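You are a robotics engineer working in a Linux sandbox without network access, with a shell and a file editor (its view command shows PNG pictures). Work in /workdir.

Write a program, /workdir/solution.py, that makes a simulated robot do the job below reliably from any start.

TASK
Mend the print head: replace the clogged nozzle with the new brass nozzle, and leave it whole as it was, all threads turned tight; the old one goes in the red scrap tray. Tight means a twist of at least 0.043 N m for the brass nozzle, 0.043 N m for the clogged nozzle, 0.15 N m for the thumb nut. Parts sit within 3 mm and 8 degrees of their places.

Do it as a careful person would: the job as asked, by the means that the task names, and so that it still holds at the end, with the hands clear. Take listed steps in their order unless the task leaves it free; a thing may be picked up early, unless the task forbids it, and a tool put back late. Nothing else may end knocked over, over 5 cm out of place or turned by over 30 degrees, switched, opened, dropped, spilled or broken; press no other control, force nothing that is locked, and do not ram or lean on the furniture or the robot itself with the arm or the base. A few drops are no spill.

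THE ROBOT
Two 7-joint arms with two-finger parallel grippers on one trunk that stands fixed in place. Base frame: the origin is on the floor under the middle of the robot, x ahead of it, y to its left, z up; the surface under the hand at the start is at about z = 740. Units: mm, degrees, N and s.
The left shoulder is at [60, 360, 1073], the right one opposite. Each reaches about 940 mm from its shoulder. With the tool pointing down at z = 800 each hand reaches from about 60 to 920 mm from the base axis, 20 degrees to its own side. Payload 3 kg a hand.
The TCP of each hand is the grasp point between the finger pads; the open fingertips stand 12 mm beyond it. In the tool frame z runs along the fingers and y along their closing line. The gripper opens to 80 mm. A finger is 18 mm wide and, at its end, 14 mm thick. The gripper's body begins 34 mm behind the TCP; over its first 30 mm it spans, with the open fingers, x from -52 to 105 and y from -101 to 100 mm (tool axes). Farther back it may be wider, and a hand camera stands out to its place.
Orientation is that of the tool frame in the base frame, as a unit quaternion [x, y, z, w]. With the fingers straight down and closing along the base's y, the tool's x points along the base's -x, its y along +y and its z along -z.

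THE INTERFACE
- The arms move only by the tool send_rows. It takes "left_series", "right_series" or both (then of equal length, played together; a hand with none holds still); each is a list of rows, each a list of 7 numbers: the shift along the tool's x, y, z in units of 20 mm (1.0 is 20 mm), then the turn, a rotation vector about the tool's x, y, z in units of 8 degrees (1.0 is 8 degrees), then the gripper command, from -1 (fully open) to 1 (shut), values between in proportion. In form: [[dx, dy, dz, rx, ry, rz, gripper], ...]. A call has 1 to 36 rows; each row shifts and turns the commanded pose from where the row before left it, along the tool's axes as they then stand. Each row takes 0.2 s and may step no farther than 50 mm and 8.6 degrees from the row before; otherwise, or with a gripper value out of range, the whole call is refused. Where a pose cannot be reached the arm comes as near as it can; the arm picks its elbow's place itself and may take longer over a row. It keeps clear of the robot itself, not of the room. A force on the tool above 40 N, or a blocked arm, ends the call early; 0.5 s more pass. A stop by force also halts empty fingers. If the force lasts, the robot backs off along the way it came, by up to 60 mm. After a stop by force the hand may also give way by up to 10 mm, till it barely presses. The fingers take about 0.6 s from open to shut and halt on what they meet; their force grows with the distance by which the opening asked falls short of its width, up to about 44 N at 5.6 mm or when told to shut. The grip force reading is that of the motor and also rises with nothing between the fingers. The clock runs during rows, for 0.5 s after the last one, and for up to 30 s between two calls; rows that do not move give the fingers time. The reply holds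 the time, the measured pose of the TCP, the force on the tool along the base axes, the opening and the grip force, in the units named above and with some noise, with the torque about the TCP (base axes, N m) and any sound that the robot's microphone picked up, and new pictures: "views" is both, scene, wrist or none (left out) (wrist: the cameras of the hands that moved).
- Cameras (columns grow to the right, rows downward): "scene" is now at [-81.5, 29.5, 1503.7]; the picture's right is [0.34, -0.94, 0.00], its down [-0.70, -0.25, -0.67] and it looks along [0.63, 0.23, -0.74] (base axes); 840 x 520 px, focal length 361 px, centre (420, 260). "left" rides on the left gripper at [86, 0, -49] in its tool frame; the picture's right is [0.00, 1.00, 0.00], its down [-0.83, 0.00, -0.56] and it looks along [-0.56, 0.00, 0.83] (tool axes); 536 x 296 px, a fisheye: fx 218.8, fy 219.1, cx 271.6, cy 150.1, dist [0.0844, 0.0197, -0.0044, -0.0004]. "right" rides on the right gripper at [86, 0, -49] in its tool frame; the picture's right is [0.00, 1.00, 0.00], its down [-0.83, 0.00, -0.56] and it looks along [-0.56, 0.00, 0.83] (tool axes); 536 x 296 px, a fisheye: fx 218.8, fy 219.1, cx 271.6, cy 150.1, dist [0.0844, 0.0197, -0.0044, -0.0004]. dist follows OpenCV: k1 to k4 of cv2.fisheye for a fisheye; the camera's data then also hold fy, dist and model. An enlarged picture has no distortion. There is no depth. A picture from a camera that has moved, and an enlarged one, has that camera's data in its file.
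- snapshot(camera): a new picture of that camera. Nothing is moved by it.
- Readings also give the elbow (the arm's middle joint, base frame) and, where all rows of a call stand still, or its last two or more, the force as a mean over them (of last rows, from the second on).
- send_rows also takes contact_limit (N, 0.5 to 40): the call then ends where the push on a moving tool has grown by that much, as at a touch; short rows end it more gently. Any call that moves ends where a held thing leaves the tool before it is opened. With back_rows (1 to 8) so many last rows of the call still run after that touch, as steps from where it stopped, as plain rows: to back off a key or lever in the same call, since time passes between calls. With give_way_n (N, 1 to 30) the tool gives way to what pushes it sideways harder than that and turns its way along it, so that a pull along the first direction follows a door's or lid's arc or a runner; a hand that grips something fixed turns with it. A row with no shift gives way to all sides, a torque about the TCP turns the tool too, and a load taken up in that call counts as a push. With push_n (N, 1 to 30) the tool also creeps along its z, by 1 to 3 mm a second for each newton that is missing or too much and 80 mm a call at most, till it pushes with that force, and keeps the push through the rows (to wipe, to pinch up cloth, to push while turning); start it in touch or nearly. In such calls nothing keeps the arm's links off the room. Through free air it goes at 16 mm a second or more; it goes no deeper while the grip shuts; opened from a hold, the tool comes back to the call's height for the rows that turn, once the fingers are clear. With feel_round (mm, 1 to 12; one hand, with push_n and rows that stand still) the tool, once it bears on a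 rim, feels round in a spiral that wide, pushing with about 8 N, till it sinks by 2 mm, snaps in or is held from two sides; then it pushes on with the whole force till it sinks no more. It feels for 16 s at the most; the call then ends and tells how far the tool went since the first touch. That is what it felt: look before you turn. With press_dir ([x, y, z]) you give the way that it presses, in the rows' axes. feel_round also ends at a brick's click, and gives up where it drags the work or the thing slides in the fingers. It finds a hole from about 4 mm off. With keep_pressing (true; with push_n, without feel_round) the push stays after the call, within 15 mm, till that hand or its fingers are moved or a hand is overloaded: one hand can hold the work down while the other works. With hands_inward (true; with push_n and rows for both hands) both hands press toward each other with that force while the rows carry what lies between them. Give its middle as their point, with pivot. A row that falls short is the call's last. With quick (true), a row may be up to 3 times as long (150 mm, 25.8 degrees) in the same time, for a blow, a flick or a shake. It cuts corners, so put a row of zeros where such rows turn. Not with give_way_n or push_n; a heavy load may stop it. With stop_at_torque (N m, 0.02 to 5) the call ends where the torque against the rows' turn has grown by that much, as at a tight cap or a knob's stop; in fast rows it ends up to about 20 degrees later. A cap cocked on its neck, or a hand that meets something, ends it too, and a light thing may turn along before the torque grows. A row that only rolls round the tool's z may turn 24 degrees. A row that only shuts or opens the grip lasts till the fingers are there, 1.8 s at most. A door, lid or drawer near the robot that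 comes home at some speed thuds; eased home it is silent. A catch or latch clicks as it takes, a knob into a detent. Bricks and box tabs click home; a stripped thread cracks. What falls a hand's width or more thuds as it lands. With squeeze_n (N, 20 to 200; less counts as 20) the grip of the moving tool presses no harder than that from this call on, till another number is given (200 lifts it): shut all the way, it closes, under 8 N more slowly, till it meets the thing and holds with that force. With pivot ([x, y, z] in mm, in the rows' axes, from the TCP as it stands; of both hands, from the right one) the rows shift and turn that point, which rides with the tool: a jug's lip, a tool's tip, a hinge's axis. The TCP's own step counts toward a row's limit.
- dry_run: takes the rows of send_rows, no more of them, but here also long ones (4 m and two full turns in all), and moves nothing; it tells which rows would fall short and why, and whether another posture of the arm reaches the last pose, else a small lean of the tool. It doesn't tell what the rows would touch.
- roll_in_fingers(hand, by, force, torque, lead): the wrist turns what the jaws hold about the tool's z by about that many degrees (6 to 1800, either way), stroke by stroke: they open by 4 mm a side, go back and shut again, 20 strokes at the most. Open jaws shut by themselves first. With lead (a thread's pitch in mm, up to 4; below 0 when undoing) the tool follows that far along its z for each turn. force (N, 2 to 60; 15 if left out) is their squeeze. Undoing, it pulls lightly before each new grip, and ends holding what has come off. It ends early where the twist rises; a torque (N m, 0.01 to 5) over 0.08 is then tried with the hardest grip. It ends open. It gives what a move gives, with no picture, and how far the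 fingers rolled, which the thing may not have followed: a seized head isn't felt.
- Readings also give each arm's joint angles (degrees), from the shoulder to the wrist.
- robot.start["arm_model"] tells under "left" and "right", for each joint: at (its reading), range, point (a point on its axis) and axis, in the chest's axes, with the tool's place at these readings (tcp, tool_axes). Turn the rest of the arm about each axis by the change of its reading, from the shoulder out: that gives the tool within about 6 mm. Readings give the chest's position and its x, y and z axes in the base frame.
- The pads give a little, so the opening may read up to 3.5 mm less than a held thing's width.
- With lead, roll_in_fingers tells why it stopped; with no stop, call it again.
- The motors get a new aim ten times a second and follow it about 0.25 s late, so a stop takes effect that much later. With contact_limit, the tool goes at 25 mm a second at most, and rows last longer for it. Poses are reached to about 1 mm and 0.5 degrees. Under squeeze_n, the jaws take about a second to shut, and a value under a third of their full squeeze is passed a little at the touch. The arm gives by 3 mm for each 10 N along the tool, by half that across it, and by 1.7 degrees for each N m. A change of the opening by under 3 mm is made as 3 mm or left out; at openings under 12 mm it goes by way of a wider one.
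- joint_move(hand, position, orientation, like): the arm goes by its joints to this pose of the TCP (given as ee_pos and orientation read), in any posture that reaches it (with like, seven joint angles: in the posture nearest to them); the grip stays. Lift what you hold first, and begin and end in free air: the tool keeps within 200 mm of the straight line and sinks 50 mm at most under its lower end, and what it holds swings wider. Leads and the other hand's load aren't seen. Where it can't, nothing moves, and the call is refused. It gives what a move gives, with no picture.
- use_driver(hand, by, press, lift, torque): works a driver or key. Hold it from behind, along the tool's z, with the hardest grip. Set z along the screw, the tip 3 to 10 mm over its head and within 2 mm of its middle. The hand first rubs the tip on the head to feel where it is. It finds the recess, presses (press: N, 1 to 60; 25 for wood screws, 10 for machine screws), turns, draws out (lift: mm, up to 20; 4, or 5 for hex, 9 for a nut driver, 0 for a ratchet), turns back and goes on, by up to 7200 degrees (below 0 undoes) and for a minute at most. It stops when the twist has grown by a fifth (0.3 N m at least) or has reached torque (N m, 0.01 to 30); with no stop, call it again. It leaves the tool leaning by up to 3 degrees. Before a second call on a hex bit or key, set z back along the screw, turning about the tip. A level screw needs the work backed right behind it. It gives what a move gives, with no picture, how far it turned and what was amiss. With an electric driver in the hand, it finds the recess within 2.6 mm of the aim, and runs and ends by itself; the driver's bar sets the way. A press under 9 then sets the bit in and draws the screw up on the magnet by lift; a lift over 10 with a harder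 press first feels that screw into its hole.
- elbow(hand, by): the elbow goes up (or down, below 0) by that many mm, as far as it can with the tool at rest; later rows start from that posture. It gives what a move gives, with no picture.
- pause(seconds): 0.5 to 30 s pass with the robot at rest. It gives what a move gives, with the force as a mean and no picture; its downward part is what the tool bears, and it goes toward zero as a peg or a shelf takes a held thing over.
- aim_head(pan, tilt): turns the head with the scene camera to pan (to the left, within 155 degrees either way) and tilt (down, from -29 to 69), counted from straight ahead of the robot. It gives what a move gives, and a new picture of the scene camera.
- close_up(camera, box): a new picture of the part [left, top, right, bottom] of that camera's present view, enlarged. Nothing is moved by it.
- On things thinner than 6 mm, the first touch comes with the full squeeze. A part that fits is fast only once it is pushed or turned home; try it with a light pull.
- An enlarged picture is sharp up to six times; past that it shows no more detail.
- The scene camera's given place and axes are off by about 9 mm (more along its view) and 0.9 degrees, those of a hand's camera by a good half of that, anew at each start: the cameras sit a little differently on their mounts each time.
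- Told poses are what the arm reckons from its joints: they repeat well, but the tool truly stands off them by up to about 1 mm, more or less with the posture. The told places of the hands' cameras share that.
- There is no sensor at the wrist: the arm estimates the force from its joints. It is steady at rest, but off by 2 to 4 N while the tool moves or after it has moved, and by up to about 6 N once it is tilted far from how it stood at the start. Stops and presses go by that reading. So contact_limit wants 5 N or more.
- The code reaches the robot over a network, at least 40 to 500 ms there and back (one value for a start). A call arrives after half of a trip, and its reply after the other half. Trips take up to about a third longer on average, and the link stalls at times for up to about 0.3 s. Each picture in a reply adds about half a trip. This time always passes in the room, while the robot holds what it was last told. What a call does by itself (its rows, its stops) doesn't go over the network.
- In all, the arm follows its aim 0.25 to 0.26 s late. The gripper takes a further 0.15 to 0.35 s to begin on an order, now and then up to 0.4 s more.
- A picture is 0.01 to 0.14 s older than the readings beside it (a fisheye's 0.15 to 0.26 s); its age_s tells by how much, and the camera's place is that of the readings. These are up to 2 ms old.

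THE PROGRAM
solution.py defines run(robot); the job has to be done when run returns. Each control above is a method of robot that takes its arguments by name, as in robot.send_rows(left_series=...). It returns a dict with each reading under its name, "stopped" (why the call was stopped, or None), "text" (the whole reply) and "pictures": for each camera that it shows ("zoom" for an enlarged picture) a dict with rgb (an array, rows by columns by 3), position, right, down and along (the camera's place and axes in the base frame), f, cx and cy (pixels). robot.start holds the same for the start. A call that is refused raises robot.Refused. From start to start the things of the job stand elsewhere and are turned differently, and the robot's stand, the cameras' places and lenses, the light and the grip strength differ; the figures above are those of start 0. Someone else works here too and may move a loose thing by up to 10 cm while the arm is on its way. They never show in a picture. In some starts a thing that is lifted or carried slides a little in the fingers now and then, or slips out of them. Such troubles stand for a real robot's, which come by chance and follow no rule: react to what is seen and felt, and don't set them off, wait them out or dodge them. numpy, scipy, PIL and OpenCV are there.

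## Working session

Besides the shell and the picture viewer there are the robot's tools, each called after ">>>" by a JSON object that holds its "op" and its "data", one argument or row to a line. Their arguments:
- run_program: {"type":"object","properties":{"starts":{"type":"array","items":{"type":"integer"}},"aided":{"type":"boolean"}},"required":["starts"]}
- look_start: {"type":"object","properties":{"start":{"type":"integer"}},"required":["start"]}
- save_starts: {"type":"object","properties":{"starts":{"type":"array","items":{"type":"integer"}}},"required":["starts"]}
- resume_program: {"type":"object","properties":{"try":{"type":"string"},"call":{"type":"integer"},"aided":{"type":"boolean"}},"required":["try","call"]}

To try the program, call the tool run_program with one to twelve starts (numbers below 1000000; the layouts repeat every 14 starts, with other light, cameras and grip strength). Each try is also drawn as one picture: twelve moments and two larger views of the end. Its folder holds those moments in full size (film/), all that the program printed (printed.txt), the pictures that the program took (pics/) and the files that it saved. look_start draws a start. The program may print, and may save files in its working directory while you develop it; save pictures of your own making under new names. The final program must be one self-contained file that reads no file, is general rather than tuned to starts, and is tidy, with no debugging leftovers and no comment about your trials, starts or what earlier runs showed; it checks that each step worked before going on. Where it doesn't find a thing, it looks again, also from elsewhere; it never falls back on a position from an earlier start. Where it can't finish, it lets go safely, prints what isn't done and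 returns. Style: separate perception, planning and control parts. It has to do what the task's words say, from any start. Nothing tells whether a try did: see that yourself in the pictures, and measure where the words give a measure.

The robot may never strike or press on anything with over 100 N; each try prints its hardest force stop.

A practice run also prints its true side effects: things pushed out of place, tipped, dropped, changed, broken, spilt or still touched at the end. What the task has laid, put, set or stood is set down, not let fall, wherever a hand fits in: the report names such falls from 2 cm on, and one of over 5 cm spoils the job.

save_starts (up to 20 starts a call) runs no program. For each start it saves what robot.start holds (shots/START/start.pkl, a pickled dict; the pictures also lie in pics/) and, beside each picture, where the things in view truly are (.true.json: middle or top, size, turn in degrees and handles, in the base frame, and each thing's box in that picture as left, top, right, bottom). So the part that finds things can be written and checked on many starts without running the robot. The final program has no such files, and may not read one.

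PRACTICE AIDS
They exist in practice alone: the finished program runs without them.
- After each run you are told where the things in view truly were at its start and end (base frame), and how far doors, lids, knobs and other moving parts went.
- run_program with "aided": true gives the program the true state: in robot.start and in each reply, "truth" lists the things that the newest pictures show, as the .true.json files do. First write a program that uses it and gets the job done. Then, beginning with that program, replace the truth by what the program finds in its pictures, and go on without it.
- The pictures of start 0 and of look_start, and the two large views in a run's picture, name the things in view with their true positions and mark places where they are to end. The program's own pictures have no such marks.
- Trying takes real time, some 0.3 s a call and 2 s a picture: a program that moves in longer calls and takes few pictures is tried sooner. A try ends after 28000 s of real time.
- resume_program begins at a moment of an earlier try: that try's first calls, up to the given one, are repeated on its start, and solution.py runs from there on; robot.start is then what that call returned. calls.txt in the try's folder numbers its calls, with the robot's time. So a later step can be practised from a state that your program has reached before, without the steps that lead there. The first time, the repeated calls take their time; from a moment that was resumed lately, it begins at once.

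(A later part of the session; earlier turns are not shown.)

View /workdir/pics/ends_062.png

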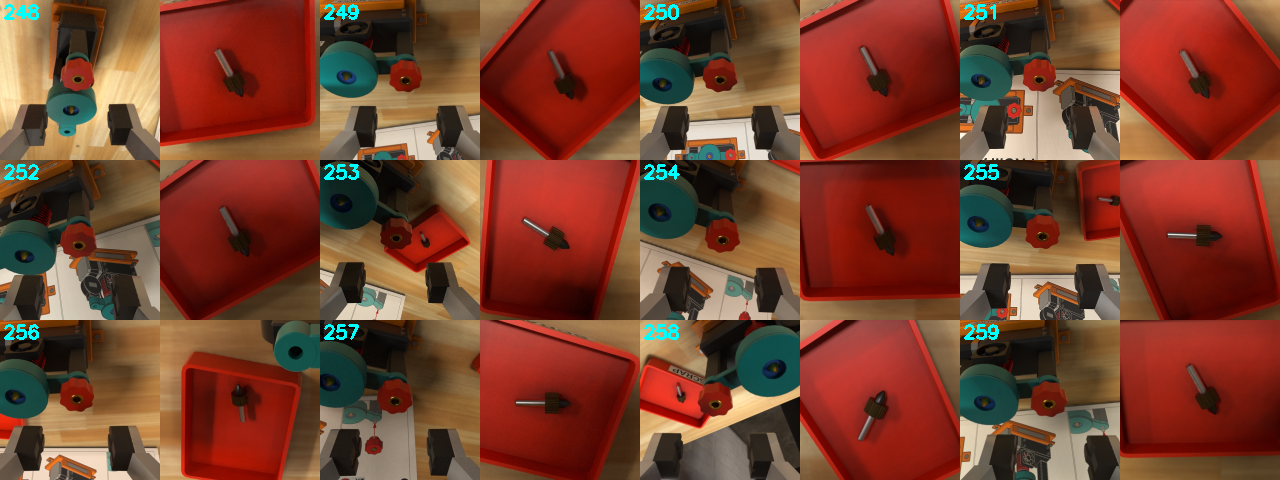

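View /workdir/pics/ends_063.png

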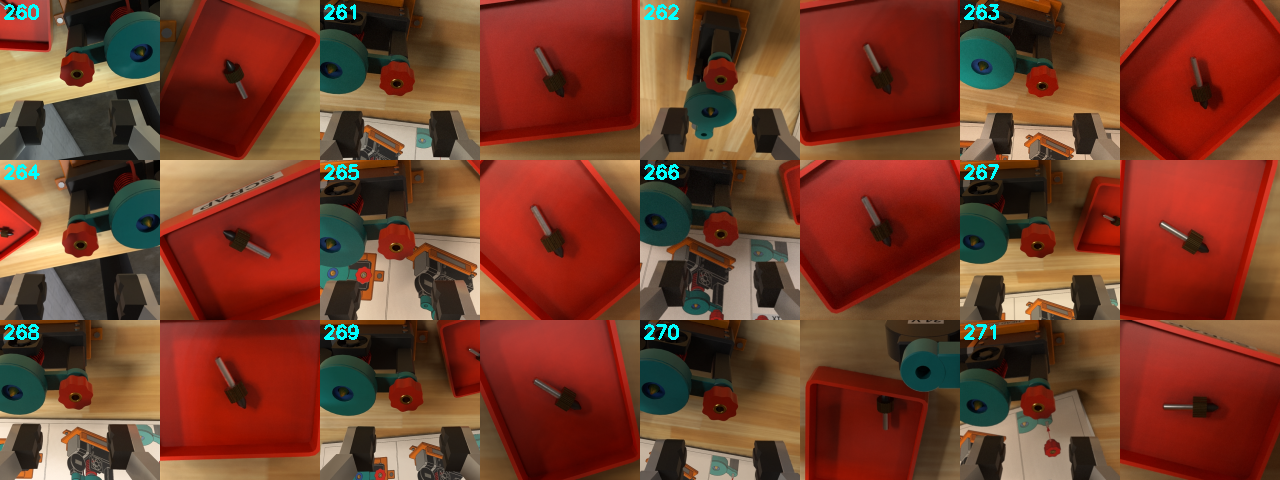

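```bash
cd /workdir && python -m py_compile solution.py && echo compiles; grep -n -i -E "open\(|truth|pickle|imwrite|debug|trial|earlier run|np\.load|json" solution.py | head; for d in runs/062_* runs/063_*; do echo "== $d: $(tr '\n' '|' < $d/printed.txt | cut -c1-400)"; done; ls runs/063_* | head -20
```

```text
compiles
435:        base, *nearby = (np.concatenate([match.misses(trial) for match in matches])
436:                         for trial in (values, *values + 0.02 * np.eye(len(values))[free]))
1317:    def open(self, opening):
1368:        self.open(opening)
1434:            hand.open(max(hand.opening + 12, 26))
1726:        hand.open(min(80, max(option.opening, hand.opening + 10)))
1833:            hand.open(option.opening)
1856:        hand.open(max(hand.opening, 2 * kind.radius + 12))
== runs/062_start248: The print head is mended.|
== runs/062_start249: The print head is mended.|
== runs/062_start250: The print head is mended.|
== runs/062_start251: The print head is mended.|
== runs/062_start252: The print head is mended.|
== runs/062_start253: The print head is mended.|
== runs/062_start254: The print head is mended.|
== runs/062_start255: The print head is mended.|
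== runs/062_start256: The print head is mended.|
== runs/062_start257: The print head is mended.|
== runs/062_start258: The print head is mended.|
== runs/062_start259: The print head is mended.|
== runs/063_start260: The print head is mended.|
== runs/063_start261: The print head is mended.|
== runs/063_start262: Setback: the hand meets something on its way down to the brass nozzle|The print head is mended.|
== runs/063_start263: The print head is mended.|
== runs/063_start264: The print head is mended.|
== runs/063_start265: The print head is mended.|
== runs/063_start266: Setback: the thumb nut has slipped out of the fingers|The print head is mended.|
== runs/063_start267: The print head is mended.|
== runs/063_start268: The print head is mended.|
== runs/063_start269: Setback: the fan duct has slipped out of the fingers|The print head is mended.|
== runs/063_start270: The print head is mended.|
== runs/063_start271: The print head is mended.|
runs/063_start260:
calls.txt
film
film.png
pics
printed.txt
solution.py

runs/063_start261:
calls.txt
film
film.png
pics
printed.txt
solution.py

runs/063_start262:
calls.txt
film
film.png
```

```bash
cd /workdir && d=$(ls -d runs/063_*271*); grep -n -i -E "roll_in|tight|twist" $d/calls.txt | cut -c1-300 | tail -20; grep -n -i -E "torque" solution.py | head -30
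```

```text
89:89 251.4 s roll_in_fingers
91:91 264.4 s roll_in_fingers
154:154 389.5 s roll_in_fingers
160:160 420.6 s roll_in_fingers
162:162 448.4 s roll_in_fingers
166:166 477.9 s roll_in_fingers
171:171 493.4 s roll_in_fingers
222:222 622.9 s roll_in_fingers
224:224 661.4 s roll_in_fingers
226:226 684.1 s roll_in_fingers
232:232 726.4 s roll_in_fingers
234:234 741.1 s roll_in_fingers
336:336 895.6 s roll_in_fingers
342:342 921.6 s roll_in_fingers
348:348 947.5 s roll_in_fingers
350:350 972.0 s roll_in_fingers
356:356 998.5 s roll_in_fingers
362:362 1024.6 s roll_in_fingers
368:368 1048.0 s roll_in_fingers
370:370 1063.2 s roll_in_fingers
153:    torque: float = 0.0         # N m, to tighten it with
182:                [(lying(6.5, 24.5), ANY_YAW)], seat=shift(z=80), grip=35.3, entry=20, thread=6, torque=0.06)
194:           spins=(0, 15, -15), seat=shift(48, 0, 103.9), grip=23.8, entry=10.5, thread=5, torque=0.23)
1353:    def tighten(self, place, height, torque):
1354:        """Screw in the part between the open jaws from a height. Returns whether it stood the torque twice running."""
1357:            stopped = self.roll(1, place + UP * max(height - count * PITCH, 0.7), torque=torque)
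1358:            if stopped and (stood or "rose to the torque" not in stopped):
1359:                return "rose to the torque" in stopped
1852:        elif not hand.tighten(moved(seat, (0, 0, kind.grip)), min(height, kind.thread), kind.torque):
```

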